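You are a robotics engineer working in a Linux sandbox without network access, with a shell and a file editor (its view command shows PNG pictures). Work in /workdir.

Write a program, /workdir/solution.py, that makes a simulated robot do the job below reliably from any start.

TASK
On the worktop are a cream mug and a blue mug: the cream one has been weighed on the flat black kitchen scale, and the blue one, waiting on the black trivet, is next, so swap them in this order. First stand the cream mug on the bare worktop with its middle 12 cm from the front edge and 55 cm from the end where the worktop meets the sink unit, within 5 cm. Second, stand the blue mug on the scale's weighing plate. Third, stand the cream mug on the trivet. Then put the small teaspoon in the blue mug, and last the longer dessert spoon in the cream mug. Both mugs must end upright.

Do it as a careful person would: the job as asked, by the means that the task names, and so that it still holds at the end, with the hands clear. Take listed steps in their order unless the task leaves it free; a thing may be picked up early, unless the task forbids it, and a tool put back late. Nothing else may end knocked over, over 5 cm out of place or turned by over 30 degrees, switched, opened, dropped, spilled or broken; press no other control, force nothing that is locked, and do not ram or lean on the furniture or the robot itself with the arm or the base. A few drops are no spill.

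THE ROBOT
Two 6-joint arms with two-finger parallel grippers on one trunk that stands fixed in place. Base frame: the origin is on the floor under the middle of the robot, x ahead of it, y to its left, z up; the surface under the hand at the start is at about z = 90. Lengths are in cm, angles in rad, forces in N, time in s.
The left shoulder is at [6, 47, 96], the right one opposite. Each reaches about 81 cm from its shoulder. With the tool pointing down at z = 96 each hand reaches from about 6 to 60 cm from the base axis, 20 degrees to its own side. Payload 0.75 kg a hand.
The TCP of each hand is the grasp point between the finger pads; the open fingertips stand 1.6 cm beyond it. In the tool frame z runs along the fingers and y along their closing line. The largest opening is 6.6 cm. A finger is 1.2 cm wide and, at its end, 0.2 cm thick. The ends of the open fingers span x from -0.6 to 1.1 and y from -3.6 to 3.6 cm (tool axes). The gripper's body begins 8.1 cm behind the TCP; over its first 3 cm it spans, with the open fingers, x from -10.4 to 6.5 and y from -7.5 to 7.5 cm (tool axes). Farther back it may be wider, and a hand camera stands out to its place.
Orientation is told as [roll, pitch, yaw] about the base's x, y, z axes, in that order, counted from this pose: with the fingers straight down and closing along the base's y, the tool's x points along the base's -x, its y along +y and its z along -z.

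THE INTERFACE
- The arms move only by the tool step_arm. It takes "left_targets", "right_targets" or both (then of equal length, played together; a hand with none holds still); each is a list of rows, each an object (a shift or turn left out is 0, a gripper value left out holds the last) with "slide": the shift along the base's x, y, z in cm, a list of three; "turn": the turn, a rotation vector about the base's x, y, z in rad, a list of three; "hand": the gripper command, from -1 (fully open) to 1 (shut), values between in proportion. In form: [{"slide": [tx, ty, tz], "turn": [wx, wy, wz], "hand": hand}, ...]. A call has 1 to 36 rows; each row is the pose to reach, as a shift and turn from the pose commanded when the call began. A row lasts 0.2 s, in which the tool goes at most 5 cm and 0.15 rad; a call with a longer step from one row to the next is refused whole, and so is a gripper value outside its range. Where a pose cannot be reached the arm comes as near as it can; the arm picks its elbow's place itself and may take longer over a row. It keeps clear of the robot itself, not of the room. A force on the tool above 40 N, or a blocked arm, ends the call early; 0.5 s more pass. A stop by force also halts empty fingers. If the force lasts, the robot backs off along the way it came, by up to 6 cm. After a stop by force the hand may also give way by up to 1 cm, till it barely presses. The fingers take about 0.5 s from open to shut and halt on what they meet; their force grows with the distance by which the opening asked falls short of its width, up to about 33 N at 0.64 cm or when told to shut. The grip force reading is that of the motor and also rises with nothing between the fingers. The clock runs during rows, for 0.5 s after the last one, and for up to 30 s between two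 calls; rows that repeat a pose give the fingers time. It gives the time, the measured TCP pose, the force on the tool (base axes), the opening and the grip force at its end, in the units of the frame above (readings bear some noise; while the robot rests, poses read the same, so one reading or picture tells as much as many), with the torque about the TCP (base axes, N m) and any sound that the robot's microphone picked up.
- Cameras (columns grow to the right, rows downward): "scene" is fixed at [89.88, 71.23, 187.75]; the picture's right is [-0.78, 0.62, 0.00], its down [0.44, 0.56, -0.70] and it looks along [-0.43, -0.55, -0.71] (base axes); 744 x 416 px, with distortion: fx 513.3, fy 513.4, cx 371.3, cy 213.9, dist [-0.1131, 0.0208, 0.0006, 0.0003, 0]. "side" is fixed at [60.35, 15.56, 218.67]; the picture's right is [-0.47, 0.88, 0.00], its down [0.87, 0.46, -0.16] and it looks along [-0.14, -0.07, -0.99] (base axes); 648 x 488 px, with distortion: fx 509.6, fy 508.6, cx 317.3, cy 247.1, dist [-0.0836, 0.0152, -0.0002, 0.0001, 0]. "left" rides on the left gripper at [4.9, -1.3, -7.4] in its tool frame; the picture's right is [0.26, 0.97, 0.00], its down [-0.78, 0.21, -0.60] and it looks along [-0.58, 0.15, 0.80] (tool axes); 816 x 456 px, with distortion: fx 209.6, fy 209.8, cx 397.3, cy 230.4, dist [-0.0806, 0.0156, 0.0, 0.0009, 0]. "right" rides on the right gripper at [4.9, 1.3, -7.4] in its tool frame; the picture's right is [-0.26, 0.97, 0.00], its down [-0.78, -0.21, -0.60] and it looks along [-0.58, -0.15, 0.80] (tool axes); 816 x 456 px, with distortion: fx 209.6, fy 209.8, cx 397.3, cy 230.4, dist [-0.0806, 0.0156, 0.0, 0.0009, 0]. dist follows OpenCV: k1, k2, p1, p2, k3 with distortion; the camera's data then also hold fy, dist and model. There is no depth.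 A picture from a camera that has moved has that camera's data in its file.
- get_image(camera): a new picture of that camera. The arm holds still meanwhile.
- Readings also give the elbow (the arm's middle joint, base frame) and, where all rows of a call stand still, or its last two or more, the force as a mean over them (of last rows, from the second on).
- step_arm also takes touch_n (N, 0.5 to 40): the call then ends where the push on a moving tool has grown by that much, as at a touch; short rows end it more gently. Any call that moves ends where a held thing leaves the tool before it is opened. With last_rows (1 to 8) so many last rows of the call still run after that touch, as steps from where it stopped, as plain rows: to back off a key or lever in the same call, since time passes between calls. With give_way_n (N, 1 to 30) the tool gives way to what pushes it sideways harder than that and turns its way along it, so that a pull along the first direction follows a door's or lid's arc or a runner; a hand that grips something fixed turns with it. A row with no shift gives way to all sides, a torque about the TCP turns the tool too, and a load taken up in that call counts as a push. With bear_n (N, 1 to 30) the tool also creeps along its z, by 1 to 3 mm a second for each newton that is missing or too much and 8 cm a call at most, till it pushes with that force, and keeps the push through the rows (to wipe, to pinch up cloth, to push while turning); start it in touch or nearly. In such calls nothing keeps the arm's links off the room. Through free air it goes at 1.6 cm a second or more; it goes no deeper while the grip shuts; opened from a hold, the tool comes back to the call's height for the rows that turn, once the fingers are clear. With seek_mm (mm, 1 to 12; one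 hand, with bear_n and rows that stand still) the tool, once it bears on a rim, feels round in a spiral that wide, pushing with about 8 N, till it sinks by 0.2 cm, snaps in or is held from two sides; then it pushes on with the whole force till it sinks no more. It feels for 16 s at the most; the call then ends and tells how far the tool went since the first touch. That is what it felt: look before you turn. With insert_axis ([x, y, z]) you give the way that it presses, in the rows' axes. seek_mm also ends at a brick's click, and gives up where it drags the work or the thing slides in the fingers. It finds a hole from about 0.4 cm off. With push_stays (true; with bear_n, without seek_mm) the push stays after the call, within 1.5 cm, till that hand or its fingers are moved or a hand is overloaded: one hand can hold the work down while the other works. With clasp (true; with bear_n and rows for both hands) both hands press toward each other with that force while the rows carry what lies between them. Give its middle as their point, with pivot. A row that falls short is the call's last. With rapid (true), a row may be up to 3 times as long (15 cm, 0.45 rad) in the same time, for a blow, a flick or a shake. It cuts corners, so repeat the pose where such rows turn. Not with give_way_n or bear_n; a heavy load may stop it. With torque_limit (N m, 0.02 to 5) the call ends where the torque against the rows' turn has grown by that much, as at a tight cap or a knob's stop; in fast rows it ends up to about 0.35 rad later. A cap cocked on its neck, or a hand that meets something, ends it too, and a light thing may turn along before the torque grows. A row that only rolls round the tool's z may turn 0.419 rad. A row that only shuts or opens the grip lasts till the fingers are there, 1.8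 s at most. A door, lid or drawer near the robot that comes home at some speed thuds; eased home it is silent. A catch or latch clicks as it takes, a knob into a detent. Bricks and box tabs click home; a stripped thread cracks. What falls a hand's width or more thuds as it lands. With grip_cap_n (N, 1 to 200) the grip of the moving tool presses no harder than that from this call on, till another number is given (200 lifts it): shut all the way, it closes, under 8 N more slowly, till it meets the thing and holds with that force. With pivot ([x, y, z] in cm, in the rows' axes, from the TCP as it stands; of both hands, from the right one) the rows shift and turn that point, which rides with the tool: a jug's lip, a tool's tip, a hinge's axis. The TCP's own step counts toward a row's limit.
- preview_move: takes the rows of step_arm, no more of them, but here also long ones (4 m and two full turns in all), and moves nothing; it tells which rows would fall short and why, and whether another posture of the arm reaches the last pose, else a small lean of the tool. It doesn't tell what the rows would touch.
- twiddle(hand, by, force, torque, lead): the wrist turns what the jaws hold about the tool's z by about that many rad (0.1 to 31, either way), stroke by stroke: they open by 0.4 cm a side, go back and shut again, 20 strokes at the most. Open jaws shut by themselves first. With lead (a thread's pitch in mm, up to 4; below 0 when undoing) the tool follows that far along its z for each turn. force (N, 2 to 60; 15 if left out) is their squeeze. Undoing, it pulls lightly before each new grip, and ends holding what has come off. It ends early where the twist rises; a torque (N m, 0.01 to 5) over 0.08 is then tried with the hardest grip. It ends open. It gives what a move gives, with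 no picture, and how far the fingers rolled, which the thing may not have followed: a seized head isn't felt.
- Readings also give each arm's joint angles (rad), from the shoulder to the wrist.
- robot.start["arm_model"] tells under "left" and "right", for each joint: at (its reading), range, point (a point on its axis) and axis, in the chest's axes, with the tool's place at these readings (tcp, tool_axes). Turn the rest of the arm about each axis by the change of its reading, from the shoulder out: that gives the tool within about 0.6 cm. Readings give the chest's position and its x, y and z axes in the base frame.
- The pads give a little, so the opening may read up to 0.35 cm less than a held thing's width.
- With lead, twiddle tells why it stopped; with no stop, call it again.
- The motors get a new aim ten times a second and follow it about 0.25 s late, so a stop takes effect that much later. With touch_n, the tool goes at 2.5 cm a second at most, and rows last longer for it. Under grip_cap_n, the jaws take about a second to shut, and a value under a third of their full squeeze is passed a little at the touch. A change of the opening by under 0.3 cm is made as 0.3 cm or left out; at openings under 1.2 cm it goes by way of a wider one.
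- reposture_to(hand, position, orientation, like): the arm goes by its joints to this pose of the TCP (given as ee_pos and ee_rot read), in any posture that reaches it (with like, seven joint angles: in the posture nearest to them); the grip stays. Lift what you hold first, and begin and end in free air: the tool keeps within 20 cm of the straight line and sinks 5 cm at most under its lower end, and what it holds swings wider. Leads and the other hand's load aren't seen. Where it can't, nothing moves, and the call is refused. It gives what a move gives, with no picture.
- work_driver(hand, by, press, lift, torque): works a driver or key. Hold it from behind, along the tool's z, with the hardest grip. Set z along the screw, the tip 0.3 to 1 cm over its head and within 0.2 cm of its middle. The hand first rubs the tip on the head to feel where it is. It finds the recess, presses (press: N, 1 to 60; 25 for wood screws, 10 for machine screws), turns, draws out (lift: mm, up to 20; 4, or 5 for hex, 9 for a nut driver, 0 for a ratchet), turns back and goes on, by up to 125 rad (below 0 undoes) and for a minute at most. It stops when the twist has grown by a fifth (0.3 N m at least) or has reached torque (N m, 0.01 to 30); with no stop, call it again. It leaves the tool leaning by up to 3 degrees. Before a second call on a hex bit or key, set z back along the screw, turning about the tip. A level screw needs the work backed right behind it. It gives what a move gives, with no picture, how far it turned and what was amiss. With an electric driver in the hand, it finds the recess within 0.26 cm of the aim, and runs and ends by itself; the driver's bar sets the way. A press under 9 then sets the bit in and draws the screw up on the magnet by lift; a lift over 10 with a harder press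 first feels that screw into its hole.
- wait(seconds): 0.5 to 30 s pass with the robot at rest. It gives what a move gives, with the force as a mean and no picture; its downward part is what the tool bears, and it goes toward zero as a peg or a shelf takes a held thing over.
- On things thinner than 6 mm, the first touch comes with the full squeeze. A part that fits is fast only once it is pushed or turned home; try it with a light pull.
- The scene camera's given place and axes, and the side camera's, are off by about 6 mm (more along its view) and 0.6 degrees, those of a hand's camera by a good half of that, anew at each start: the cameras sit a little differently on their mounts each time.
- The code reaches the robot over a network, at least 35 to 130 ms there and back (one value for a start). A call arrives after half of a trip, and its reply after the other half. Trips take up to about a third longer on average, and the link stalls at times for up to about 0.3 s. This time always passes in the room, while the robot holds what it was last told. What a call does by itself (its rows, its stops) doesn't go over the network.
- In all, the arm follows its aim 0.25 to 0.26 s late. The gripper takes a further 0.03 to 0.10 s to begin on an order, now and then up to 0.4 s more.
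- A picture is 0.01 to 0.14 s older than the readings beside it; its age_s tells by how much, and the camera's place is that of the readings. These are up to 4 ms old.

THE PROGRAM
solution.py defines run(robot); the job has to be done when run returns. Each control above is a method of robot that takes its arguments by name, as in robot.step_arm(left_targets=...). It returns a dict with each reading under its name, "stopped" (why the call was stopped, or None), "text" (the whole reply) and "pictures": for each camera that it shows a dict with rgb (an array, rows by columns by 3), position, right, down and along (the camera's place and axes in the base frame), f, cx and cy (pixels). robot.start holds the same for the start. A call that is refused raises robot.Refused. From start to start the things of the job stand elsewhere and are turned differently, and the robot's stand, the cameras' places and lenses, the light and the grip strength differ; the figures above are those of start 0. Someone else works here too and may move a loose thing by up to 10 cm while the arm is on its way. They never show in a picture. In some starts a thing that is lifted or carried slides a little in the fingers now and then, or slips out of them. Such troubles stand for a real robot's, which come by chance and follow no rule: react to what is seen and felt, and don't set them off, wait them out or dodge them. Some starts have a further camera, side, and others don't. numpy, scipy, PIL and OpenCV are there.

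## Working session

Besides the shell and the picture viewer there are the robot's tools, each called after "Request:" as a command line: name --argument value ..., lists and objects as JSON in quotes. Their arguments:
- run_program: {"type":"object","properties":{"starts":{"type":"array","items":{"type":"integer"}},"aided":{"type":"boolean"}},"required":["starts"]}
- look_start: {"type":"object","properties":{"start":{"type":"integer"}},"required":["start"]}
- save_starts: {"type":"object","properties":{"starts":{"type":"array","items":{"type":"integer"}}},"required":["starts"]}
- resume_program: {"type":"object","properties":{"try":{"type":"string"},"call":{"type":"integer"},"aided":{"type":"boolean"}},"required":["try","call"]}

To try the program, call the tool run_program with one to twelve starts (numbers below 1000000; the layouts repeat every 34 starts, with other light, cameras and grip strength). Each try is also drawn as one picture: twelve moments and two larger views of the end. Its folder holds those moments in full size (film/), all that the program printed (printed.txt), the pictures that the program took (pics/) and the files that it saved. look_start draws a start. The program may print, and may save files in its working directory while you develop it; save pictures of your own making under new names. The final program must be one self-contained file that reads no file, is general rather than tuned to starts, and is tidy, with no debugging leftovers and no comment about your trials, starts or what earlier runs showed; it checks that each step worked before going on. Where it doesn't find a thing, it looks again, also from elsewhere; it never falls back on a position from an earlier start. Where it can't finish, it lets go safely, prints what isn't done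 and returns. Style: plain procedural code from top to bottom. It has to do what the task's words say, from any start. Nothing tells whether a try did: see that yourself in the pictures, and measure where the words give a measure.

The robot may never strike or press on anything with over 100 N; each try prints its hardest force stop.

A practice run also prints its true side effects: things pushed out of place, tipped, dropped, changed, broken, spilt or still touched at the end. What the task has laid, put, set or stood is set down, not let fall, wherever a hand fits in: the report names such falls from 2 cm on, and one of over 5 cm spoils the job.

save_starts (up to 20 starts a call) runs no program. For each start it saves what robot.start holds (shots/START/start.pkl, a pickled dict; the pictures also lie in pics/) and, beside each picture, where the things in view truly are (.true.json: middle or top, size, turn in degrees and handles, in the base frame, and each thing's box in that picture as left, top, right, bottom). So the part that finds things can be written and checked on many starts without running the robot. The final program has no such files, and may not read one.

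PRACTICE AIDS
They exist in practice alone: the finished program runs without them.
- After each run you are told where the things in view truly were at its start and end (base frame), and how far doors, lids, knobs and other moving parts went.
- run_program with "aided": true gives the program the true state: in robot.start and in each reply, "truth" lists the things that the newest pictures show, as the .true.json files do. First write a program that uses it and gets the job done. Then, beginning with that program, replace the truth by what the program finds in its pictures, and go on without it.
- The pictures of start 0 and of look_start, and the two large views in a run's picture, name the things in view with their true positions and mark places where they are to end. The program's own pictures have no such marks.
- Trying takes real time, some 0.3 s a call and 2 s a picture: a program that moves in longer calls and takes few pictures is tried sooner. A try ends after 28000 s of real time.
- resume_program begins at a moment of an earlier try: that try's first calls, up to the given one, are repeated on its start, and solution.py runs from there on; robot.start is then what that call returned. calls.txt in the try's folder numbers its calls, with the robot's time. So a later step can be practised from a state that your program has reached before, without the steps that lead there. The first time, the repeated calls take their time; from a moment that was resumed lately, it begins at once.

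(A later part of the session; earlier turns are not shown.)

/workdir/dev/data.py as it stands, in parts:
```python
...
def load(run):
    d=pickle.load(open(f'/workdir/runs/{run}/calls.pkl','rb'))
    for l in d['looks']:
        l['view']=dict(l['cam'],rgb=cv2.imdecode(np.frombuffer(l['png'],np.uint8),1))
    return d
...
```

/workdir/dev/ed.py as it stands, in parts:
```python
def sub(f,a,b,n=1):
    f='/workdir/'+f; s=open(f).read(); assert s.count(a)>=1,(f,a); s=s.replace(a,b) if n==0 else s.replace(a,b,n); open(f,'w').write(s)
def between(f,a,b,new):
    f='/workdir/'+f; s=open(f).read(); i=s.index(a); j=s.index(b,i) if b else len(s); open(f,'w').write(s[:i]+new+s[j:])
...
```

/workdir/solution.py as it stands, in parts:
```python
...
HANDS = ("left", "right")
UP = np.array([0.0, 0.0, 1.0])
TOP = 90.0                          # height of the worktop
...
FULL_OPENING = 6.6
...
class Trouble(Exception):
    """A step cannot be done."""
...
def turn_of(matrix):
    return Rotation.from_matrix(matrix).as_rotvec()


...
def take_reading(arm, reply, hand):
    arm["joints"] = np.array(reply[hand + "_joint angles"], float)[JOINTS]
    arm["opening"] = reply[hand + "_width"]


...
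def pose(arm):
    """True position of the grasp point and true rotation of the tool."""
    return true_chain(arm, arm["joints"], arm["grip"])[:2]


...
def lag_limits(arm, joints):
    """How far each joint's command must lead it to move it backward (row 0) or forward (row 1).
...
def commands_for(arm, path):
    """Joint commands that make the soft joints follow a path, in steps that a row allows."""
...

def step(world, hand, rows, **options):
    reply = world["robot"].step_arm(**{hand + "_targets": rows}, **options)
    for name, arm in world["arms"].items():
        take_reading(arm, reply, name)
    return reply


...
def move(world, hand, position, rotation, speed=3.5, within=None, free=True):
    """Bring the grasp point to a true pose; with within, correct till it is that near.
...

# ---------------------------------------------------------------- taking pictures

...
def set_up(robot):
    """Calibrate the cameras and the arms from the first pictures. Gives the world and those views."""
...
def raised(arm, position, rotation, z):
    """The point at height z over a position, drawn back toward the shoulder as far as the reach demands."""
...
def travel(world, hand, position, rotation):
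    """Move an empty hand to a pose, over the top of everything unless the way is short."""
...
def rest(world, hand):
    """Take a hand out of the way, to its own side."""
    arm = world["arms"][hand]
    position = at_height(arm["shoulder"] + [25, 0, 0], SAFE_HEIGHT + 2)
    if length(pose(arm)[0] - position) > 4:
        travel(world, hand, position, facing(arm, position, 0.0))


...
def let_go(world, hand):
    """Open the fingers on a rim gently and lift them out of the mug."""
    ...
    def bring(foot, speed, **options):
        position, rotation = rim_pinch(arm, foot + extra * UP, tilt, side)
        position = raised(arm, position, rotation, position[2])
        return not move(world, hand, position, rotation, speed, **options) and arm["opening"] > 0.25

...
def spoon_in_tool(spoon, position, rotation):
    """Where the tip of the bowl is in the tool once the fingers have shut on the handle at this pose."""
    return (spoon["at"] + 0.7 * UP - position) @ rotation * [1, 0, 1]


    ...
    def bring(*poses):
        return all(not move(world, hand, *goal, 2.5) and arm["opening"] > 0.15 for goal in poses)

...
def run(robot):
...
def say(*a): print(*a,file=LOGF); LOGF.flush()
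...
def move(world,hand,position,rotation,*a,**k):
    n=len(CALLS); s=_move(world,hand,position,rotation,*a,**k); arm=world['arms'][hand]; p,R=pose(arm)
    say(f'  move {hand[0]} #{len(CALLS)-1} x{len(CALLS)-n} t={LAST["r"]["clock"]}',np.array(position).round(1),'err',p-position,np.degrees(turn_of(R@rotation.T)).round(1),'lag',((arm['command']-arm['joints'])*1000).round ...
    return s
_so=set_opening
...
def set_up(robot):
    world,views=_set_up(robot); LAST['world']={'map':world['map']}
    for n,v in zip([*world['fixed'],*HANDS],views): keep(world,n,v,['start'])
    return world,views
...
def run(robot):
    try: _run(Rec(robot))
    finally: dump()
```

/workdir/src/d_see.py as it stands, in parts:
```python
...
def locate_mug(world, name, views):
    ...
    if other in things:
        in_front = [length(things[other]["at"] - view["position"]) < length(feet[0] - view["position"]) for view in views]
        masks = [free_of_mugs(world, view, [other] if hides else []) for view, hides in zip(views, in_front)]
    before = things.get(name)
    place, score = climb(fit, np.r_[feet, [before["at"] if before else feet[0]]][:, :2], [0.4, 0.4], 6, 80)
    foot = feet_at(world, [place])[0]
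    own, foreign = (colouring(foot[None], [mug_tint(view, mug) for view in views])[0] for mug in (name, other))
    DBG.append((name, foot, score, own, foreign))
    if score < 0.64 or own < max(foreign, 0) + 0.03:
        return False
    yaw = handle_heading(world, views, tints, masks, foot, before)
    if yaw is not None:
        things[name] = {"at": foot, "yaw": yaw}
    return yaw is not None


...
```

```bash
cd /workdir && cat src/e_job.py; cat dev/mk.sh dev/dbg.py dev/lg.sh dev/ed.py
```

```text
# ---------------------------------------------------------------- keeping clear

def balls_at(position, rotation):
    return np.c_[GRIPPER[:, :3] @ rotation.T + position, GRIPPER[:, 3]]


def mug_balls(mug):
    body = mug["at"] + UP * MUG_HEIGHT / 2
    return np.array([[*body, MUG_RADIUS], [*(body + (MUG_HANDLE - 2) * level(mug["yaw"])), 2.0]])


def gap_to_mugs(world, balls, but=None):
    """The least distance from balls to the standing mugs and their handles."""
    gaps = []
    for name in set(MUGS) - {but}:
        for *middle, radius in mug_balls(world["things"][name]):
            beside = length(balls[:, :2] - middle[:2]) - radius
            above = balls[:, 2] - middle[2] - MUG_HEIGHT / 2
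            gaps.append(np.where(above > 0, np.hypot(np.maximum(beside, 0), above), beside) - balls[:, 3])
    return np.min(gaps)


def gap_to_stand(world, name, points):
    """Level distance from points to the scale or the trivet; negative over it."""
    stand = world["things"][name]
    local = ((points - stand["at"]) @ turn(UP * stand["yaw"]))[..., :2]
    if name == "trivet":
        return length(local) - TRIVET_RADIUS
    beyond = np.maximum(SCALE_BODY[0] - local, local - SCALE_BODY[1])
    return length(np.maximum(beyond, 0)) + np.minimum(beyond.max(-1), 0)


def free_worktop(world, name):
    """Places on a grid over the worktop, and how much bare room a mug would have round it at each."""
    things = world["things"]
    places = grid_of((world["edge"], world["edge"] + 42, world["end"] - 88, world["end"]), 0.5, TOP).reshape(-1, 3)
    gaps = [places[:, 0] - world["edge"], world["end"] - places[:, 1],
            gap_to_stand(world, "scale", places), gap_to_stand(world, "trivet", places)]
    gaps += [length((places - things[other]["at"])[:, :2]) - MUG_HANDLE - 2 for other in set(MUGS) - {name}]
    for spoon, size in SPOONS.items():
        for share in np.linspace(0.1, 1, 10) if spoon in things else ():
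            part = things[spoon]["at"] + share * size * level(things[spoon]["yaw"])
            gaps.append(length((places - part)[:, :2]) - size * (0.1 if share < 0.35 else 0.035))
    return places, np.min(gaps, axis=0) - MUG_RADIUS


def raised(arm, position, rotation, z):
    """The point at height z over a position, drawn back toward the shoulder as far as the reach demands."""
    for back in range(0, 40, 2):
        point = at_height(position - back * level(heading_to(arm, position)), max(z, position[2]))
        if posture(arm, point, rotation)[1] < 0.6:
            break
    return point


def travel(world, hand, position, rotation):
    """Move an empty hand to a pose, over the top of everything unless the way is short."""
    arm = world["arms"][hand]
    here, facing_now = pose(arm)
    if length((position - here)[:2]) > 5 or length(turn_of(rotation @ facing_now.T)) > 0.4:
        if here[2] < SAFE_HEIGHT - 1:
            move(world, hand, raised(arm, here, facing_now, SAFE_HEIGHT), facing_now)
        if position[2] < SAFE_HEIGHT - 1:
            move(world, hand, raised(arm, position, rotation, SAFE_HEIGHT), rotation)
    move(world, hand, position, rotation, within=0.5)


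def rest(world, hand):
    """Take a hand out of the way, to its own side."""
    arm = world["arms"][hand]
    position = at_height(arm["shoulder"] + [25, 0, 0], SAFE_HEIGHT + 2)
    if length(pose(arm)[0] - position) > 4:
        travel(world, hand, position, facing(arm, position, 0.0))


def other_hand(hand):
    return HANDS[1 - HANDS.index(hand)]


def nearer_first(world, point):
    return sorted(HANDS, key=lambda hand: reach_to(world["arms"][hand], point))


def aim_camera(world, hand, point, distance, tilt):
    """Stand a hand at the safe height, this far short of a point and facing it."""
    arm = world["arms"][hand]
    reach = np.clip(reach_to(arm, point) - distance, 18, 42 + 18 * np.sin(tilt))
    position = at_height(arm["shoulder"] + reach * level(heading_to(arm, point)), SAFE_HEIGHT)
    travel(world, hand, position, facing(arm, position, tilt))


def find(world, names, views):
    """Find things in their order: in these views, else near where they were last, else all over the worktop."""
    for name in names:
        lookouts = [world["things"][name]["at"]] if name in world["things"] else []
        lookouts += [at_height([x, y * side], TOP) for x, y in ((50, 8), (36, 20), (48, 32), (34, 2)) for side in (1, -1)]
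        while not locate(world, name, views):
            if not lookouts:
                raise Trouble(f"the {name} cannot be found")
            hand = nearer_first(world, lookouts[0])[0]
            rest(world, other_hand(hand))
            aim_camera(world, hand, lookouts.pop(0), 14, 0.3)
            views = look_round(world, hand)


def survey(world, views):
    """Find the worktop and the things on it, in the first views and from nearer by."""
    find(world, ["worktop"], views)
    for hand, y in zip(HANDS, (16, -26)):
        aim_camera(world, hand, at_height([world["edge"] + 10, y], TOP), 8, 0.0)
        views = [*views, look(world, hand)]
    find(world, MUGS, views)
    for stand, mug in zip(STANDS, MUGS):
        world["things"][stand] = dict(world["things"][mug], yaw=0.0)
    find(world, [*STANDS, *MUGS], views)
    find(world, SPOONS, views[::-1])


# ---------------------------------------------------------------- moving a mug

def rim_pinch(arm, foot, tilt, side):
    """Pose of a tool that leans by tilt and pinches the rim at one side of a mug standing on foot."""
    depth = np.interp(tilt, [0.5, 0.8], [3.0, 2.1])
    near, far = -0.7 / np.cos(tilt), depth * np.sin(tilt) + 0.5 * np.cos(tilt)
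    offset = (np.sqrt((MUG_RADIUS - MUG_WALL) ** 2 - (far - near) ** 2 / 4) + MUG_RADIUS) / 2
    heading = heading_to(arm, foot) + side * np.arcsin(offset / reach_to(arm, foot))
    along = level(heading) * np.sin(tilt) - UP * np.cos(tilt)
    position = (foot + UP * MUG_HEIGHT + side * offset * level(heading + np.pi / 2)
                - (far + near) / 2 * level(heading) + (depth - FINGERTIP) * along)
    return position, facing(arm, position, tilt)


def can_pinch(world, hand, name, foot, tilt, side):
    position, rotation = rim_pinch(world["arms"][hand], foot, tilt, side)
    return (can_reach(world["arms"][hand], position + 3 * UP, rotation)
            and gap_to_mugs(world, balls_at(position, rotation), name) > 0.5)


def can_take(world, hand, name, tilt, side):
    """Whether a mug can be pinched so where it stands, clear of its handle."""
    mug = world["things"][name]
    apart = wrap(heading_to(world["arms"][hand], mug["at"]) + side * np.pi / 2 - mug["yaw"])
    return abs(apart) > 1.1 and can_pinch(world, hand, name, mug["at"], tilt, side)


def off_parking(world, name, feet):
    """How far the middle of a mug at these feet is from its place on the worktop."""
    middle = feet + MUG_MIDDLE * level(world["things"][name]["yaw"])
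    return length(middle[..., :2] - [world["edge"] + PARKING[0], world["end"] - PARKING[1]])


def place_for(world, name, stand):
    """Where the foot of a mug is to go: the middle of a stand, or bare worktop as near the goal as there is room."""
    if stand:
        return world["things"][stand]["at"]
    places, room = free_worktop(world, name)
    distance = off_parking(world, name, places)
    best = np.argmax(np.minimum(room, 1.8) - 0.5 * distance - 10 * np.maximum(distance - 3.3, 0))
    if room[best] < 0.3:
        raise Trouble("the place on the worktop is not free")
    return places[best]


def plan_carry(world, name, stand):
    """Hand, tilt and side of the most upright pinch that reaches a mug and its place, and the shift from that place.

    A far place on a stand is taken a little toward the arm. If no arm reaches both, the shift leads to
    a bare spot from which the other arm can go on.
    """
    mug, goal = world["things"][name], place_for(world, name, stand)
    pinches = [(hand, tilt, side) for tilt in np.radians(np.arange(16, 56, 3)) for hand in nearer_first(world, goal)
               for side in (1, -1) if can_take(world, hand, name, tilt, side)]
    for hand, tilt, side in pinches:
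        for slack in (0, np.interp(tilt, [0.55, 0.85], [0, 3.4]) if stand else 0):
            shift = -slack * level(heading_to(world["arms"][hand], goal))
            if can_pinch(world, hand, name, goal + shift, tilt, side):
                return hand, tilt, side, shift
    places, room = free_worktop(world, name)
    places = places[room > 3]
    farthest = np.max([length(places[:, :2] - arm["shoulder"][:2]) for arm in world["arms"].values()], axis=0)
    for place in places[np.argsort(farthest + 0.3 * length(places - mug["at"]))[:200:20]]:
        for hand, tilt, side in pinches:
            if length(place - mug["at"]) > 5 and can_pinch(world, hand, name, place, tilt, side):
                return hand, tilt, side, place - goal
    raise Trouble(f"the {name} is out of reach")


def hover(arm, position):
    """A point from which the hand's camera sees the whole of the mug that it would pinch at position."""
    return position + 6 * UP - 4 * level(heading_to(arm, position))


def pinch_rim(world, hand, name, tilt, side):
    """Take hold of a mug, unless it turns out not to stand where it did. Tells whether it is held."""
    arm, planned = world["arms"][hand], world["things"][name]
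    position, rotation = rim_pinch(arm, planned["at"], tilt, side)
    set_opening(world, hand, FULL_OPENING)
    travel(world, hand, hover(arm, position), rotation)
    for height in (3, 0):
        mug = locate(world, name, [look(world, hand)]) and world["things"][name]
        if not mug or length(mug["at"] - planned["at"]) > 1.5 or abs(wrap(mug["yaw"] - planned["yaw"])) > 0.5:
            return False
        position, rotation = rim_pinch(arm, mug["at"], tilt, side)
        if height:
            move(world, hand, position + height * UP, rotation, 2, within=0.3)
    set_opening(world, hand, 3.2)
    move(world, hand, position, rotation, 1.5, free=False)
    if pose(arm)[0][2] < position[2] + 1.2:
        if length(pose(arm)[0] - position) > 0.35:
            move(world, hand, position, rotation, 1.5)
        set_opening(world, hand, 0)
    if 0.25 < arm["opening"] < 1.8:
        return True
    let_go(world, hand)
    return False


def let_go(world, hand):
    """Open the fingers on a rim gently and lift them out of the mug."""
    arm = world["arms"][hand]
    position, rotation = pose(arm)
    step(world, hand, [{"hand": 1 - 2 * opening / FULL_OPENING} for opening in (0.4, 0.8, 1.2, 1.7, 2.4, 3.2)])
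    arm["load"] = 0.0
    move(world, hand, position + 3.5 * UP, rotation, 1.5)
    set_opening(world, hand, FULL_OPENING)
    move(world, hand, hover(arm, position), rotation)


def way_for_mug(world, name, start, goal):
    """Places for a carried mug's foot to pass: low, and round the other mug; over it only if there is no other way."""
    start, goal = at_height(start, CARRYING_HEIGHT), at_height(goal, CARRYING_HEIGHT)
    across = np.cross(UP, goal - start) / max(length(goal - start), 1)
    balls = mug_balls(dict(world["things"][name], at=np.zeros(3)))
    needed = min(2.0, *(gap_to_mugs(world, balls + [*end, 0], name) - 0.5 for end in (start, goal)))
    for detour in (0, 3, -3, 6, -6, 10, -10, 14, -14):
        middle = (start + goal) / 2 + detour * across
        feet = np.r_[np.linspace(start, middle, 8), np.linspace(middle, goal, 8)]
        if middle[0] > world["edge"] + 5 and min(gap_to_mugs(world, balls + [*foot, 0], name) for foot in feet) > needed:
            return [start, middle, goal] if detour else [start, goal]
    return [start + MUG_HEIGHT * UP, goal + MUG_HEIGHT * UP, goal]


def carry_mug(world, hand, name, stand, tilt, side, shift):
    """Carry the held mug to its place and set it down there. It ends early if the mug slips out."""
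    arm, mug = world["arms"][hand], world["things"][name]
    arm["load"], here = 1.0, mug["at"]
    extra = pose(arm)[0][2] - rim_pinch(arm, here, tilt, side)[0][2]

    def bring(foot, speed, **options):
        position, rotation = rim_pinch(arm, foot + extra * UP, tilt, side)
        position = raised(arm, position, rotation, position[2])
        return not move(world, hand, position, rotation, speed, **options) and arm["opening"] > 0.25

    goal = place_for(world, name, stand) + shift
    for _ in range(3):
        if not all(bring(foot, 2.0) for foot in way_for_mug(world, name, here, goal)):
            break
        here, yaw = goal, mug["yaw"] + heading_to(arm, goal) - heading_to(arm, mug["at"])
        world["things"][name] = {"at": at_height(here, CARRYING_HEIGHT), "yaw": yaw}
        if stand and locate(world, stand, look_round(world, hand)):
            goal = place_for(world, name, stand) + shift
            if not can_pinch(world, hand, name, goal, tilt, side):
                goal = mug["at"]
        if length(goal - here) < 1:
            bring(here - 0.6 * UP, 1.0, free=False)
            break
    world["things"][name] = dict(world["things"][name], at=here)
    let_go(world, hand)


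def stands_right(world, name, stand, tolerance):
    foot = world["things"][name]["at"]
    if stand:
        return length(foot - world["things"][stand]["at"]) < tolerance
    return foot[2] < TOP + 0.5 and off_parking(world, name, foot) < tolerance


def stand_mug(world, name, stand, tolerance=4.2):
    """See to it that a mug stands on the scale or the trivet, or with no stand at its place on the worktop."""
    hands = []
    for _ in range(8):
        find(world, [*STANDS, *MUGS], look_round(world, *hands))
        if stands_right(world, name, stand, tolerance):
            return
        hand, tilt, side, shift = plan_carry(world, name, stand)
        rest(world, other_hand(hand))
        if pinch_rim(world, hand, name, tilt, side):
            carry_mug(world, hand, name, stand, tilt, side, shift)
        hands = [hand]
    raise Trouble(f"the {name} does not get to its place")


# ---------------------------------------------------------------- moving a spoon

def handle_pinches(spoon):
    """Poses that pinch a lying spoon's handle with the bowl on the camera's side, the most upright first."""
    along, across = level(spoon["yaw"]), level(spoon["yaw"] + np.pi / 2)
    leans = [(a, b, twist) for a in (0, 0.2, -0.2, 0.4, -0.4) for b in (0, 0.18, -0.18, 0.35, -0.35)
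             for twist in (0, 0.16, -0.16)]
    for a, b, twist in sorted(leans, key=lambda lean: np.abs(lean) @ [1, 2, 1]):
        z = (a * along + b * across - UP) / length(a * along + b * across - UP)
        y = np.cross(z, -level(spoon["yaw"] + twist))
        tips = spoon["at"] + SPOON_GRIP * along + UP * (0.4 * abs(a) + abs(b))
        yield tips - FINGERTIP * z, np.column_stack([np.cross(y, z), y, z]) / [length(y), length(y), 1]


def spoon_in_tool(spoon, position, rotation):
    """Where the tip of the bowl is in the tool once the fingers have shut on the handle at this pose."""
    return (spoon["at"] + 0.7 * UP - position) @ rotation * [1, 0, 1]


def dip_poses(world, hand, mug, tip):
    """Rotation of a tool from which the held spoon hangs down, and its positions over and in a mug; or None."""
    arm, floor = world["arms"][hand], world["things"][mug]["at"] + MUG_FLOOR * UP
    upright = np.pi / 2 - np.arctan2(tip[2] - 0.9, tip[0])
    for tilt in upright + np.array([-0.15, 0, -0.3, 0.15, 0.3]):
        rotation = facing(arm, floor, tilt)
        inside = floor - rotation @ tip
        over = inside + (MUG_HEIGHT - MUG_FLOOR + 3.5) * UP
        if tilt < 1.9 and can_reach(arm, over, rotation) and gap_to_mugs(world, balls_at(inside, rotation), mug) > 0.5:
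            return rotation, over, inside
    return None


def plan_spoon(world, name, mug):
    """A hand and a pinch that can both take a spoon and put it in the mug."""
    spoon = world["things"][name]
    for hand in nearer_first(world, spoon["at"]):
        for position, rotation in handle_pinches(spoon):
            if (gap_to_mugs(world, balls_at(position, rotation)) > 1.0
                    and all(can_reach(world["arms"][hand], position + z * UP, rotation) for z in (0, 4))
                    and dip_poses(world, hand, mug, spoon_in_tool(spoon, position, rotation))):
                return hand, position, rotation
    raise Trouble(f"the {name} is out of reach")


def pinch_handle(world, name, mug):
    """Take hold of a spoon, unless it turns out not to lie where it did. Gives the hand, or None."""
    planned = world["things"][name]
    hand, position, rotation = plan_spoon(world, name, mug)
    arm = world["arms"][hand]
    set_opening(world, hand, FULL_OPENING)
    travel(world, hand, position + rotation @ [5, 0, -11], rotation)
    if not locate(world, name, [look(world, hand)]):
        return None
    spoon = world["things"][name]
    shift = spoon["at"] - planned["at"] + SPOON_GRIP * (level(spoon["yaw"]) - level(planned["yaw"]))
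    if length(shift) > 1.5 or abs(wrap(spoon["yaw"] - planned["yaw"])) > 0.2:
        return None
    set_opening(world, hand, 3.2)
    move(world, hand, position + shift + 1.5 * UP, rotation, 1.5, within=0.3)
    move(world, hand, position + shift - 0.25 * UP, rotation, 1.0, free=False)
    set_opening(world, hand, 0)
    arm["spoon"] = spoon_in_tool(spoon, *pose(arm))
    if 0.15 < arm["opening"] < 1.8:
        return hand
    set_opening(world, hand, 3.2)
    move(world, hand, position + 4 * UP, rotation, 1.5)
    return None


def dip_spoon(world, hand, name, mug):
    """Carry the held spoon to the mug and stand it in there, or else lay it back. It ends early if it slips out."""
    arm, watcher, things = world["arms"][hand], other_hand(hand), world["things"]
    position, rotation = pose(arm)
    way_up = [position + 0.2 * UP, position + 3 * UP, raised(arm, position, rotation, TOP + 15)]

    def bring(*poses):
        return all(not move(world, hand, *goal, 2.5) and arm["opening"] > 0.15 for goal in poses)

    going = bring(*((point, rotation) for point in way_up[1:]))
    for _ in range(4):
        poses, planned = dip_poses(world, hand, mug, arm["spoon"]), things[mug]["at"]
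        if not going or not poses:
            break
        hanging, over, inside = poses
        near = over - 8 * level(heading_to(arm, over))
        aim_camera(world, watcher, planned, 24, 0.85)
        going = bring((near, facing(arm, near, 1.2)), (over, hanging))
        if going and locate(world, mug, look_round(world, watcher)) and length(things[mug]["at"] - planned) < 1.5:
            shift = things[mug]["at"] - planned
            move(world, hand, over + shift, hanging, 1.5, within=0.3)
            move(world, hand, inside + shift, hanging, 1.5, free=False)
            release_spoon(world, hand)
            return True
        rest(world, hand)
        find(world, [*STANDS, *MUGS], look_round(world, watcher))
    if arm["opening"] > 0.15:
        travel(world, hand, way_up[-1], rotation)
        bring(*((point, rotation) for point in way_up[1::-1]))
    release_spoon(world, hand)
    return False


def release_spoon(world, hand):
    """Open the fingers slowly and draw them back."""
    position, rotation = pose(world["arms"][hand])
    step(world, hand, [{"hand": 1 - 2 * opening / FULL_OPENING} for opening in (0.5, 1, 1.5, 2, 3, 4, 5, FULL_OPENING)])
    move(world, hand, position - 10 * rotation[:, 2] + 3 * UP, rotation, 1.5)


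def spoon_is_in(world, hand, mug):
    """Look into a mug, with one hand after the other if need be."""
    for looker in (hand, other_hand(hand)):
        rest(world, other_hand(looker))
        for distance in (14, 6):
            aim_camera(world, looker, world["things"][mug]["at"], distance, 0.6)
            view = look(world, looker)
            if locate(world, mug, [view]) and spoon_shows_in(world, mug, view):
                return True
    return False


def put_spoon(world, name, mug):
    """Put a spoon from the worktop into a mug."""
    things = world["things"]
    for _ in range(8):
        middle = things[name]["at"] + SPOONS[name] / 2 * level(things[name]["yaw"])
        hand = nearer_first(world, middle)[0]
        rest(world, other_hand(hand))
        aim_camera(world, hand, middle, 4, 0.0)
        find(world, [name], [look(world, hand)])
        hand = pinch_handle(world, name, mug)
        if hand and dip_spoon(world, hand, name, mug) and spoon_is_in(world, hand, mug):
            del things[name]
            return
    raise Trouble(f"the {name} does not get into the {mug}")


def check_mugs(world):
    """Put back a mug that has been moved off its stand since."""
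    for hand in HANDS:
        rest(world, hand)
    stand_mug(world, "blue mug", "scale", 5.0)
    stand_mug(world, "cream mug", "trivet", 5.0)


def run(robot):
    steps = [("finding the things", survey),
             ("standing the cream mug on the worktop", stand_mug, "cream mug", None),
             ("standing the blue mug on the scale", stand_mug, "blue mug", "scale"),
             ("standing the cream mug on the trivet", stand_mug, "cream mug", "trivet"),
             ("putting the teaspoon in the blue mug", put_spoon, "teaspoon", "blue mug"),
             ("putting the dessert spoon in the cream mug", put_spoon, "dessert spoon", "cream mug"),
             ("checking that the mugs still stand right", check_mugs)]
    world, views = set_up(robot)
    steps[0] += (views,)
    try:
        while steps:
            _, action, *arguments = steps[0]
            action(world, *arguments)
            steps.pop(0)
    except (Trouble, robot.Refused) as trouble:
        print(f"Not done, as {trouble}:", "; ".join(words for words, *_ in steps))
    for hand in HANDS:
        rest(world, hand)
cd /workdir
case $1 in
 truth) cat src/[abce]_*.py dev/truthfind.py dev/dbg.py > solution.py;;
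 dbg) cat src/[a-y]_*.py dev/dbg.py > solution.py;;
 final) cat src/[a-y]_*.py > solution.py;;
esac
import pickle, time
np.set_printoptions(linewidth=200,suppress=True,precision=2)
LOGF=open('log.txt','w'); CALLS=[]; LAST={}; LOOKS=[]; DBG=[]
def say(*a): print(*a,file=LOGF); LOGF.flush()
def brief(T):
    out=[]
    for t in T or []:
        if t['name'] in('mug','teaspoon','spoon','kitchen scale pan') or (t['name']=='trivet' and 'top' in t):
            out.append((t['name'],tuple(t.get('centre',t.get('top'))),t['yaw'],t.get('tilt')))
    return out
class Rec:
    def __init__(s,r): s.r=r; s.start=r.start; s.Refused=r.Refused; CALLS.append(('start',{},{a:b for a,b in r.start.items()})); LAST['truth']=r.start.get('truth')
    def __getattr__(s,n):
        def f(**k):
            r=getattr(s.r,n)(**k); CALLS.append((n,k,{a:b for a,b in r.items() if a not in('pictures',)}))
            if r.get('truth') is not None:
                LAST['truth']=r['truth']; seen=LAST.setdefault('seen',[])
                for b in brief(r['truth']):
                    if not any(b[0]==o[0] and length(np.array(b[1])-o[1])<0.25 and abs(b[2]-o[2])<3 and b[3]==o[3] for o in seen):
                        seen.append(b); say('      T',len(CALLS)-1,*b)
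            if 'clock' in r: LAST['r']=r
            if r.get('stopped'): say('   STOP',len(CALLS)-1,r['stopped'])
            extra=[a for a in r if 'sound' in a or 'heard' in a]
            if extra: say('   SOUND',[r[a] for a in extra])
            return r
        return f
def dump(): pickle.dump({'calls':CALLS,'looks':LOOKS,'world':LAST.get('world')},open('calls.pkl','wb'))
def tr(name): return [t for t in LAST['truth'] or [] if t['name']==name]
_move=move
def move(world,hand,position,rotation,*a,**k):
    n=len(CALLS); s=_move(world,hand,position,rotation,*a,**k); arm=world['arms'][hand]; p,R=pose(arm)
    say(f'  move {hand[0]} #{len(CALLS)-1} x{len(CALLS)-n} t={LAST["r"]["clock"]}',np.array(position).round(1),'err',p-position,np.degrees(turn_of(R@rotation.T)).round(1),'lag',((arm['command']-arm['joints'])*1000).round(),'w',arm['opening'],'F',LAST['r'][hand+'_ft_force'])
    return s
_so=set_opening
def set_opening(world,hand,o):
    _so(world,hand,o)
    if o==0: say('  shut',world['arms'][hand]['opening'],LAST['r'][hand+'_grasp_force'])
_hv=hand_view
def hand_view(world,hand,picture):
    arm=world['arms'][hand]; p0,R0=pose(arm); c=_hv(world,hand,picture); p,R=pose(arm)
    say(f'  view {hand[0]} #{len(CALLS)-1}',c['matched'],'dp',p-p0,'dr',np.degrees(turn_of(R@R0.T)).round(1),'grip',arm['grip'])
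    return c
def stack():
    import sys; f=sys._getframe(2); out=[]
    while f and f.f_code.co_name!='run': out.append(f.f_code.co_name); f=f.f_back
    return [o for o in out if not o.startswith('<') and o!='g']
def keep(world,name,c,where):
    import copy
    LOOKS.append({'name':name,'call':len(CALLS)-1,'cam':{k:v for k,v in c.items() if k in('axes','position','focal','centre','dist','hand','matched')},'png':cv2.imencode('.png',c['rgb'])[1].tobytes(),'truth':LAST['truth'],'where':where,
      'arms':copy.deepcopy(world['arms']),'things':copy.deepcopy(world.get('things'))})
_look=look
def look(world,name):
    c=_look(world,name); keep(world,name,c,stack()); return c
_set_up=set_up
def set_up(robot):
    world,views=_set_up(robot); LAST['world']={'map':world['map']}
    for n,v in zip([*world['fixed'],*HANDS],views): keep(world,n,v,['start'])
    return world,views
def traced(name):
    f=globals().get(name)
    if f is None: return
    def g(world,*a,**k):
        if name in('stand_mug','put_spoon'): say('==',name,*a)
        r=f(world,*a,**k); say(' ->',name,*[x for x in a if isinstance(x,str)],str(r if name!='plan_spoon' else (r[0],r[1],r[2][:,2])).replace('np.float64','').replace('array',''),f'cpu {time.process_time():.0f}'); return r
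    globals()[name]=g
def truth_of(world,name,at):
    T=LAST['truth']
    if not T: return None
    out=[]
    for t in T:
        a=np.radians(t.get('yaw',0))
        if name in MUGS and t['name']=='mug': out.append((at_height(np.array(t['centre'])-1.85*level(a),t['foot_top_z'][0]),a))
        if (name,t['name']) in(('teaspoon','teaspoon'),('dessert spoon','spoon')): a=wrap(a+np.pi); out.append((at_height(np.array(t['centre'])-SPOONS[name]/2*level(a),t['foot_top_z'][0]),a))
        if (name,t['name']) in(('scale','kitchen scale pan'),('trivet','trivet')) and 'top' in t: out.append((np.array(t['top']),a+np.pi/2))
    return min(out,key=lambda o:length(o[0]-at)) if out else None
_locate=locate
def locate(world,name,views):
    DBG.clear(); old=world['things'].get(name); t0=time.process_time(); ok=_locate(world,name,views); new=world['things'].get(name)
    if name=='worktop':
        w=tr('clear worktop end'); say(' loc',name,ok,world.get('edge'),world.get('end'),w and (w[0]['top'][0]-33,w[0]['top'][1]+36)); return ok
    s=f' loc #{len(CALLS)-1} {name} {"ok" if ok else "MISS"} '+''.join((v.get('hand') or 'f')[0] for v in views)
    if DBG: s+=f' {np.array(DBG[-1][2:],float)}'
    if ok:
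        s+=f' at {new["at"].round(1)} {np.degrees(new["yaw"]):.0f}'
        if old and length(old['at']-new['at'])>1.2: s+=f' MOVED {length(old["at"]-new["at"]):.1f}'
        t=truth_of(world,name,new['at'])
        if t:
            e=new['at']-t[0]; ey=np.degrees(wrap(new['yaw']-t[1]))*(name!='trivet'); s+=f' err {e.round(1)} {ey:.0f}'+(' BAD' if length(e)>1.3 or abs(ey)>(25 if name in MUGS else 6) else '')
    elif DBG: s+=f' best {DBG[-1][1]}'
    say(s,f'{time.process_time()-t0:.1f}s'); return ok
_ssi=spoon_shows_in
def spoon_shows_in(world,name,view):
    r=_ssi(world,name,view); say(' shows',name,r,np.array(DBG[-1][2:])*100); return r
for _n in('dip_spoon','stand_mug','put_spoon','plan_carry','plan_spoon','pinch_rim','pinch_handle','way_for_mug','spoon_is_in'): traced(_n)
_run=run
def run(robot):
    try: _run(Rec(robot))
    finally: dump()
grep -v "  move\|  view\| ok .*err.*[0-9] [0-9.]*s$" runs/$1/log.txt | cut -c1-140
def sub(f,a,b,n=1):
    f='/workdir/'+f; s=open(f).read(); assert s.count(a)>=1,(f,a); s=s.replace(a,b) if n==0 else s.replace(a,b,n); open(f,'w').write(s)
def between(f,a,b,new):
    f='/workdir/'+f; s=open(f).read(); i=s.index(a); j=s.index(b,i) if b else len(s); open(f,'w').write(s[:i]+new+s[j:])
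H,B,C,D,J,G='src/a_head.py','src/b_geom.py','src/c_arm.py','src/d_see.py','src/e_job.py','dev/dbg.py'
```

```bash
cd /workdir && ls runs | tail -20; python3 - <<'E'
import pickle,glob,collections,re
c=collections.Counter()
for f in sorted(glob.glob('runs/*/calls.pkl')):
    try: d=pickle.load(open(f,'rb'))
    except Exception as e: continue
    calls=d['calls'] if isinstance(d,dict) else d
    for i,x in enumerate(calls):
        if len(x)<3: continue
        n,k,r=x
        if n=='step_arm':
            t=r.get('text','')
            first=t.split('\n')[0]
            key=re.sub(r'[-\d.]+','#',first)[:170]
            c[key,bool(r.get('stopped'))]+=1
            if 'out of reach' in t and f>'runs/009': print(f,i,len(k.get('left_targets') or k.get('right_targets')),first[:260])
for k,v in c.most_common(20): print(v,k)
E
```

```text
007_start34
008_start0
008_start1
008_start2
009_start1
009_start12
009_start15
009_start2
009_start5
009_start8
011_start20
011_start3
011_start7
011_start9
012_start10
012_start14
012_start20
012_start25
012_start3
012_start33
runs/012_start33/calls.pkl 20 6 clock: 42.5
1734 ('clock: #', False)
299 ('', False)
5 ('clock: #', True)
```

```bash
cd /workdir && python3 - <<'E'
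import pickle,glob,collections,re
d=pickle.load(open('runs/012_start33/calls.pkl','rb'))['calls']
for i in (17,18,19,20,21):
    print(i,d[i][0],str(d[i][1])[:200]); t=d[i][2]['text']; print('\n'.join(l for l in t.split('\n') if not l.startswith('left') and not l.startswith('chest'))[:900]); print()
c=collections.Counter()
for f in sorted(glob.glob('runs/*/calls.pkl')):
    try: d=pickle.load(open(f,'rb'))
    except Exception as e: continue
    calls=d['calls'] if isinstance(d,dict) else d
    for x in calls:
        if len(x)<3 or x[0]!='step_arm': continue
        for l in x[2].get('text','').split('\n'):
            if not re.match(r'(left|right)_|chest|clock',l): c[re.sub(r'[-\d.]+','#',l)[:200]]+=1
for k,v in c.most_common(20): print(v,k)
E
sed -n 1,200p runs/012_start33/log.txt | grep -n "#1[5-9] \|#2[0-2] " | cut -c1-220
```

```text
17 step_arm {'right_targets': [{'slide': [0.196627668857019, 0.07973659803545985, 2.4774696933587705], 'turn': [0.018675087381775046, -0.018488139809329132, -0.007273831334637987]}, {'slide': [0.3936535595205086,
clock: 33.8
right_ee_pos: [47.49, -2.46, 102.99]
right_ee_rot: [-0.017, -0.464, 0.791]
right_ft_force: [-9.1, -12.7, -6.5]
right_torque: [0.08, -0.02, 0.26]
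right_width: 0.44
right_grasp_force: 31.7
right_joint angles: [0.833, 0.616, 0.0, 0.827, -0.038, 1.236, 0.051]
right_elbow: [20.91, -30.59, 117.1]
right joints allow a turn about the tool's z of: [2.967, -2.967]

18 step_arm {'right_targets': [{'slide': [-0.5580505860307667, -0.2643607866925137, 2.529659310772857], 'turn': [0.036282232701054226, -0.03300833150203522, 0.004763839064496322]}, {'slide': [-1.2335811957153027,
clock: 37.6
right_ee_pos: [28.25, -6.54, 102.62]
right_ee_rot: [-0.016, -0.463, 1.036]
right_ft_force: [10.7, 16.7, 1.8]
right_torque: [-0.27, 0.37, -0.02]
right_width: 0.37
right_grasp_force: 33.1
right_joint angles: [1.084, 0.059, 0.0, 1.681, -0.045, 0.942, 0.068]
right_elbow: [9.6, -40.19, 125.59]
right joints allow a turn about the tool's z of: [2.967, -3.142]

19 step_arm {'right_targets': [{'slide': [0.014541328397562836, 0.03686232677640078, -0.10778643487650186], 'turn': [0.0029072355190791553, -0.0014838235736594054, 0.0003604805960067332]}, {'slide': [0.1466327972
clock: 40.0
right_ee_pos: [28.05, -5.82, 99.52]
right_ee_rot: [-0.014, -0.51, 1.06]
right_ft_force: [3.5, 12.3, 19.6]
right_torque: [-0.67, 0.29, -0.07]
right_width: 0.41
right_grasp_force: 33.1
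right_joint angles: [1.093, 0.077, 0.0, 1.78, -0.044, 0.777, 0.058]
right_elbow: [9.81, -39.7, 125.5]
right joints allow a turn about the tool's z of: [2.967, -3.142]

20 step_arm {'right_targets': [{'hand': 0.8787878787878788}, {'hand': 0.7575757575757576}, {'hand': 0.6363636363636364}, {'hand': 0.48484848484848486}, {'hand': 0.2727272727272727}, {'hand': 0.030303030303030165}
clock: 42.5
right_ee_pos: [28.06, -5.84, 99.53]
right_ee_rot: [-0.014, -0.508, 1.056]
right_ft_force: [2.2, 1.8, -0.7]
right_mean force: [0.19, 0.14, -0.24]
right_torque: [0.14, 0.01, 0.04]
right_width: 0.44
right_grasp_force: 32.0
right_joint angles: [1.093, 0.077, 0.0, 1.78, -0.044, 0.777, 0.061]
right_elbow: [9.81, -39.7, 125.5]
right hand out of reach, approached as far as the arm can: row 1 (row 1: the arm can't take that pose from this posture; short by 0.0 cm and 0.052 rad)
right joints allow a turn about the tool's z of: [2.967, -3.142]

21 step_arm {'right_targets': [{'slide': [0.2513354170073576, 0.4843490310464418, 3.7135367810855797], 'turn': [0.06704978019708471, -0.035538197297494, -0.00031764403955880085]}, {'slide': [0.2443370915747387, 0
clock: 44.9
right_ee_pos: [28.27, -6.03, 102.84]
right_ee_rot: [-0.016, -0.557, 1.058]
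right_ft_force: [0.1, -1.3, -1.8]
right_torque: [0.26, -0.04, 0.01]
right_width: 0.44
right_grasp_force: 0.1
right_joint angles: [1.087, 0.024, 0.0, 1.749, -0.044, 0.813, 0.054]
right_elbow: [9.1, -41.1, 125.81]
right joints allow a turn about the tool's z of: [2.967, -2.967]
stopped in row 5 (right hand): the held thing left the tool; the commanded pose is now the measured one

933 right joints allow a turn about the tool's z of: [#, #]
806 left joints allow a turn about the tool's z of: [#, #]
299 
7 stops so far: #, the hardest at # N
3 stopped in row # (right hand): the held thing left the tool; the commanded pose is now the measured one
1 stopped in row # (right hand): the force on the tool passed its limit at # N (the readings are from after the stop); the commanded pose is now the measured one
1 stopped in row # (left hand): the held thing left the tool; the commanded pose is now the measured one
1 right hand out of reach, approached as far as the arm can: row # (row #: the arm can't take that pose from this posture; short by # cm and # rad)
36:  move r #15 x1 t=31.5 [ 47.3  -3.2 100. ] err [-0.05  0.16 -0.14] [0.  0.2 0.5] lag [ -2. -49.   7.  -2. -14.   3.] w 3.2 F [20.1, 24.1, 6.1]
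42:  move r #17 x1 t=33.8 [ 47.3  -3.2 102.3] err [0.16 0.03 0.41] [ 0.5 -0.3 -0. ] lag [  1.  -9. -21.  -6.  -2.   7.] w 0.44 F [-9.1, -12.7, -6.5]
44:  move r #18 x1 t=37.6 [ 28.2  -7.4 102.3] err [0.04 0.12 0.07] [ 0.4 -0.  -0.4] lag [  1. -45.  -3.  -0. -10.  -5.] w 0.37 F [10.7, 16.7, 1.8]
46:  move r #19 x1 t=40.0 [28.2 -7.4 97.5] err [-0.08  0.84  1.73] [ 2.8 -1.5  0.7] lag [-8. 12. 13. -1.  5. -2.] w 0.41 F [3.5, 12.3, 19.6]
50:  move r #21 x1 t=44.9 [ 28.1  -6.6 102.7] err [ 0.2  -0.23 -0.2 ] [ 2.4 -1.4 -0.2] lag [0. 0. 0. 0. 0. 0.] w 0.44 F [0.1, -1.3, -1.8]
```

```bash
cd /workdir/dev && cp -r ../src ../src_bak2 && python3 - <<'E'
from ed import *
between(C,'def step(world','def move(world','''def step(world, hand, rows):
    """Play rows on one arm and note the readings. Gives why the arm stopped early, or None."""
    reply, arm = world["robot"].step_arm(**{hand + "_targets": rows}), world["arms"][hand]
    for name in HANDS:
        take_reading(world["arms"][name], reply, name)
    stopped = reply["stopped"] or ("out of reach" if "slide" in rows[0] and "out of reach" in reply["text"] else None)
    if stopped:
        arm["command"], arm["adrift"] = arm["joints"], 2
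    return stopped


def follow(world, hand, path, free):
    """Run along a path. Gives why the arm stopped early, or None.

    Where a free move ends tells how the joints lag or, after a stop, what the robot takes to be commanded.
    """
    arm = world["arms"][hand]
    commands = commands_for(arm, path)
    commands.append(commands[-1])
    approach = path[-1] - ([arm["joints"]] + path)[int(0.6 * len(path))]
    for first in range(0, len(commands), 36):
        origin, base = chain(arm, arm["command"])[:2]
        part = commands[first:first + 36]
        arm["command"] = part[-1]
        stopped = step(world, hand, [{"slide": (p - origin).tolist(), "turn": turn_of(r @ base.T).tolist()}
                                     for p, r, _, _ in (chain(arm, command) for command in part)])
        if stopped:
            return stopped
    if free and arm["adrift"]:
        arm["command"], arm["adrift"] = arm["command"] + arm["joints"] - path[-1], arm["adrift"] - 1
    elif free:
        surprise = np.clip(arm["command"] - arm["joints"] - lag_limits(arm, arm["joints"]), -0.015, 0.015)
        for joint in (0, 1, 2, 4):
            if abs(approach[joint]) > 0.002:
                side = int(approach[joint] > 0)
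                arm["lag bias"][side, joint] += 0.7 * surprise[side, joint]
    return None


''')
between(C,'def set_opening','# ---------------------------------------------------------------- taking','''def ease(world, hand):
    """Stop an arm from pushing on what it touches."""
    follow(world, hand, [world["arms"][hand]["joints"]], free=False)


def set_opening(world, hand, *openings):
    """Take the fingers through these openings, and see to it that they end no narrower than the last."""
    for _ in range(4):
        step(world, hand, [{"hand": 1 - 2 * opening / FULL_OPENING} for opening in openings])
        if world["arms"][hand]["opening"] > openings[-1] - 0.6:
            return
        ease(world, hand)
        openings = openings[-1:]
    raise Trouble(f"the {hand} hand does not open")


def grasp(world, hand):
    """Shut the fingers and note where. Tells whether they hold something."""
    arm = world["arms"][hand]
    set_opening(world, hand, 0)
    arm["taken at"] = pose(arm)
    return holds(arm)


def holds(arm):
    """Whether the fingers are shut on something as thin as a rim or a handle."""
    return 0.15 < arm["opening"] < 1.8


''')
sub(J,'''        set_opening(world, hand, 0)
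    if 0.25 < arm["opening"] < 1.8:
        return True
    let_go(world, hand)
''','''        if grasp(world, hand):
            return True
    let_go(world, hand)
''')
sub(J,'''    step(world, hand, [{"hand": 1 - 2 * opening / FULL_OPENING} for opening in (0.4, 0.8, 1.2, 1.7, 2.4, 3.2)])
''','''    ease(world, hand)
    set_opening(world, hand, 1.3, 1.8, 2.4, 3.2)
''')
sub(J,'and arm["opening"] > 0.25\n','and holds(arm)\n')
sub(J,'''    set_opening(world, hand, 0)
    arm["spoon"] = spoon_in_tool(spoon, *pose(arm))
    if 0.15 < arm["opening"] < 1.8:
        return hand
''','''    if grasp(world, hand):
        arm["spoon"] = spoon_in_tool(spoon, *pose(arm))
        return hand
''')
sub(J,'''    way_up = [position + 0.2 * UP, position + 3 * UP, raised(arm, position, rotation, TOP + 15)]
''','')
sub(J,'''and arm["opening"] > 0.15 for goal''','and holds(arm) for goal')
sub(J,'''bring(*((point, rotation) for point in way_up[1:]))
    for''','''bring((position + 3 * UP, rotation), (raised(arm, position, rotation, TOP + 15), rotation))
    for''')
between(J,'''    if arm["opening"] > 0.15:
        travel''','    return False\n\n\ndef release','    put_back(world, hand)\n')
sub(J,'''    step(world, hand, [{"hand": 1 - 2 * opening / FULL_OPENING} for opening in (0.5, 1, 1.5, 2, 3, 4, 5, FULL_OPENING)])
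''','''    set_opening(world, hand, 1.3, 2, 3, 4, 5, FULL_OPENING)
''')
sub(J,'def way_for_mug','''def put_back(world, hand):
    """Set down what a hand still holds where it was taken, and open the hand."""
    arm = world["arms"][hand]
    if holds(arm):
        position, rotation = arm["taken at"]
        travel(world, hand, position + 3 * UP, rotation)
        move(world, hand, position, rotation, 1.0, free=False)
        let_go(world, hand)
    set_opening(world, hand, FULL_OPENING)


def way_for_mug''')
sub(J,'''    for hand in HANDS:
        rest(world, hand)
''','''    for hand in HANDS:
        rest(world, hand)
''')
between(J,'def run(robot)',None,'''def run(robot):
    world, views = set_up(robot)
    steps = [("finding the things", survey, views),
             ("standing the cream mug on the worktop", stand_mug, "cream mug", None),
             ("standing the blue mug on the scale", stand_mug, "blue mug", "scale"),
             ("standing the cream mug on the trivet", stand_mug, "cream mug", "trivet"),
             ("putting the teaspoon in the blue mug", put_spoon, "teaspoon", "blue mug"),
             ("putting the dessert spoon in the cream mug", put_spoon, "dessert spoon", "cream mug"),
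             ("checking that the mugs still stand right", check_mugs)]
    try:
        while steps:
            _, action, *arguments = steps[0]
            action(world, *arguments)
            steps.pop(0)
    except (Trouble, robot.Refused) as trouble:
        print(f"Not done, as {trouble}:", "; ".join(words for words, *_ in steps))
        for hand in HANDS:
            put_back(world, hand)
    for hand in HANDS:
        rest(world, hand)
''')
sub(D,'if score < 0.64 or own < max(foreign, 0) + 0.03:','if score < 0.66 or own < max(foreign, 0) + (0.03 if name == "cream mug" else 0.32):')
sub(G,'''def set_opening(world,hand,o):
    _so(world,hand,o)
    if o==0:''','''def set_opening(world,hand,*o):
    _so(world,hand,*o)
    if o==(0,):''')
sub(G,"            extra=[a","            if 'out of reach' in r.get('text',''): say('   REACH',len(CALLS)-1,[l for l in r['text'].split('\\n') if 'out of reach' in l])\n            extra=[a")
E
cd .. && grep -n "step(" src/*.py && sh dev/mk.sh dbg && python3 -m py_compile solution.py && echo ok; grep -h "shut" runs/01[12]*/log.txt | awk '{print $2}' | sort -n | uniq -c | tr '\n' ' '
```

```text
src/c_arm.py:151:def step(world, hand, rows):
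src/c_arm.py:175:        stopped = step(world, hand, [{"slide": (p - origin).tolist(), "turn": turn_of(r @ base.T).tolist()}
src/c_arm.py:214:        step(world, hand, [{"hand": 1 - 2 * opening / FULL_OPENING} for opening in openings])
ok
      1 0.0       1 0.29       1 0.42       1 0.44       1 0.48       1 0.49       2 0.54       8 0.58       3 0.61       1 0.62       1 0.65       2 0.67       2 0.7       1 0.73       1 0.74       1 0.78       6 0.8       3 0.82       1 0.85 
```

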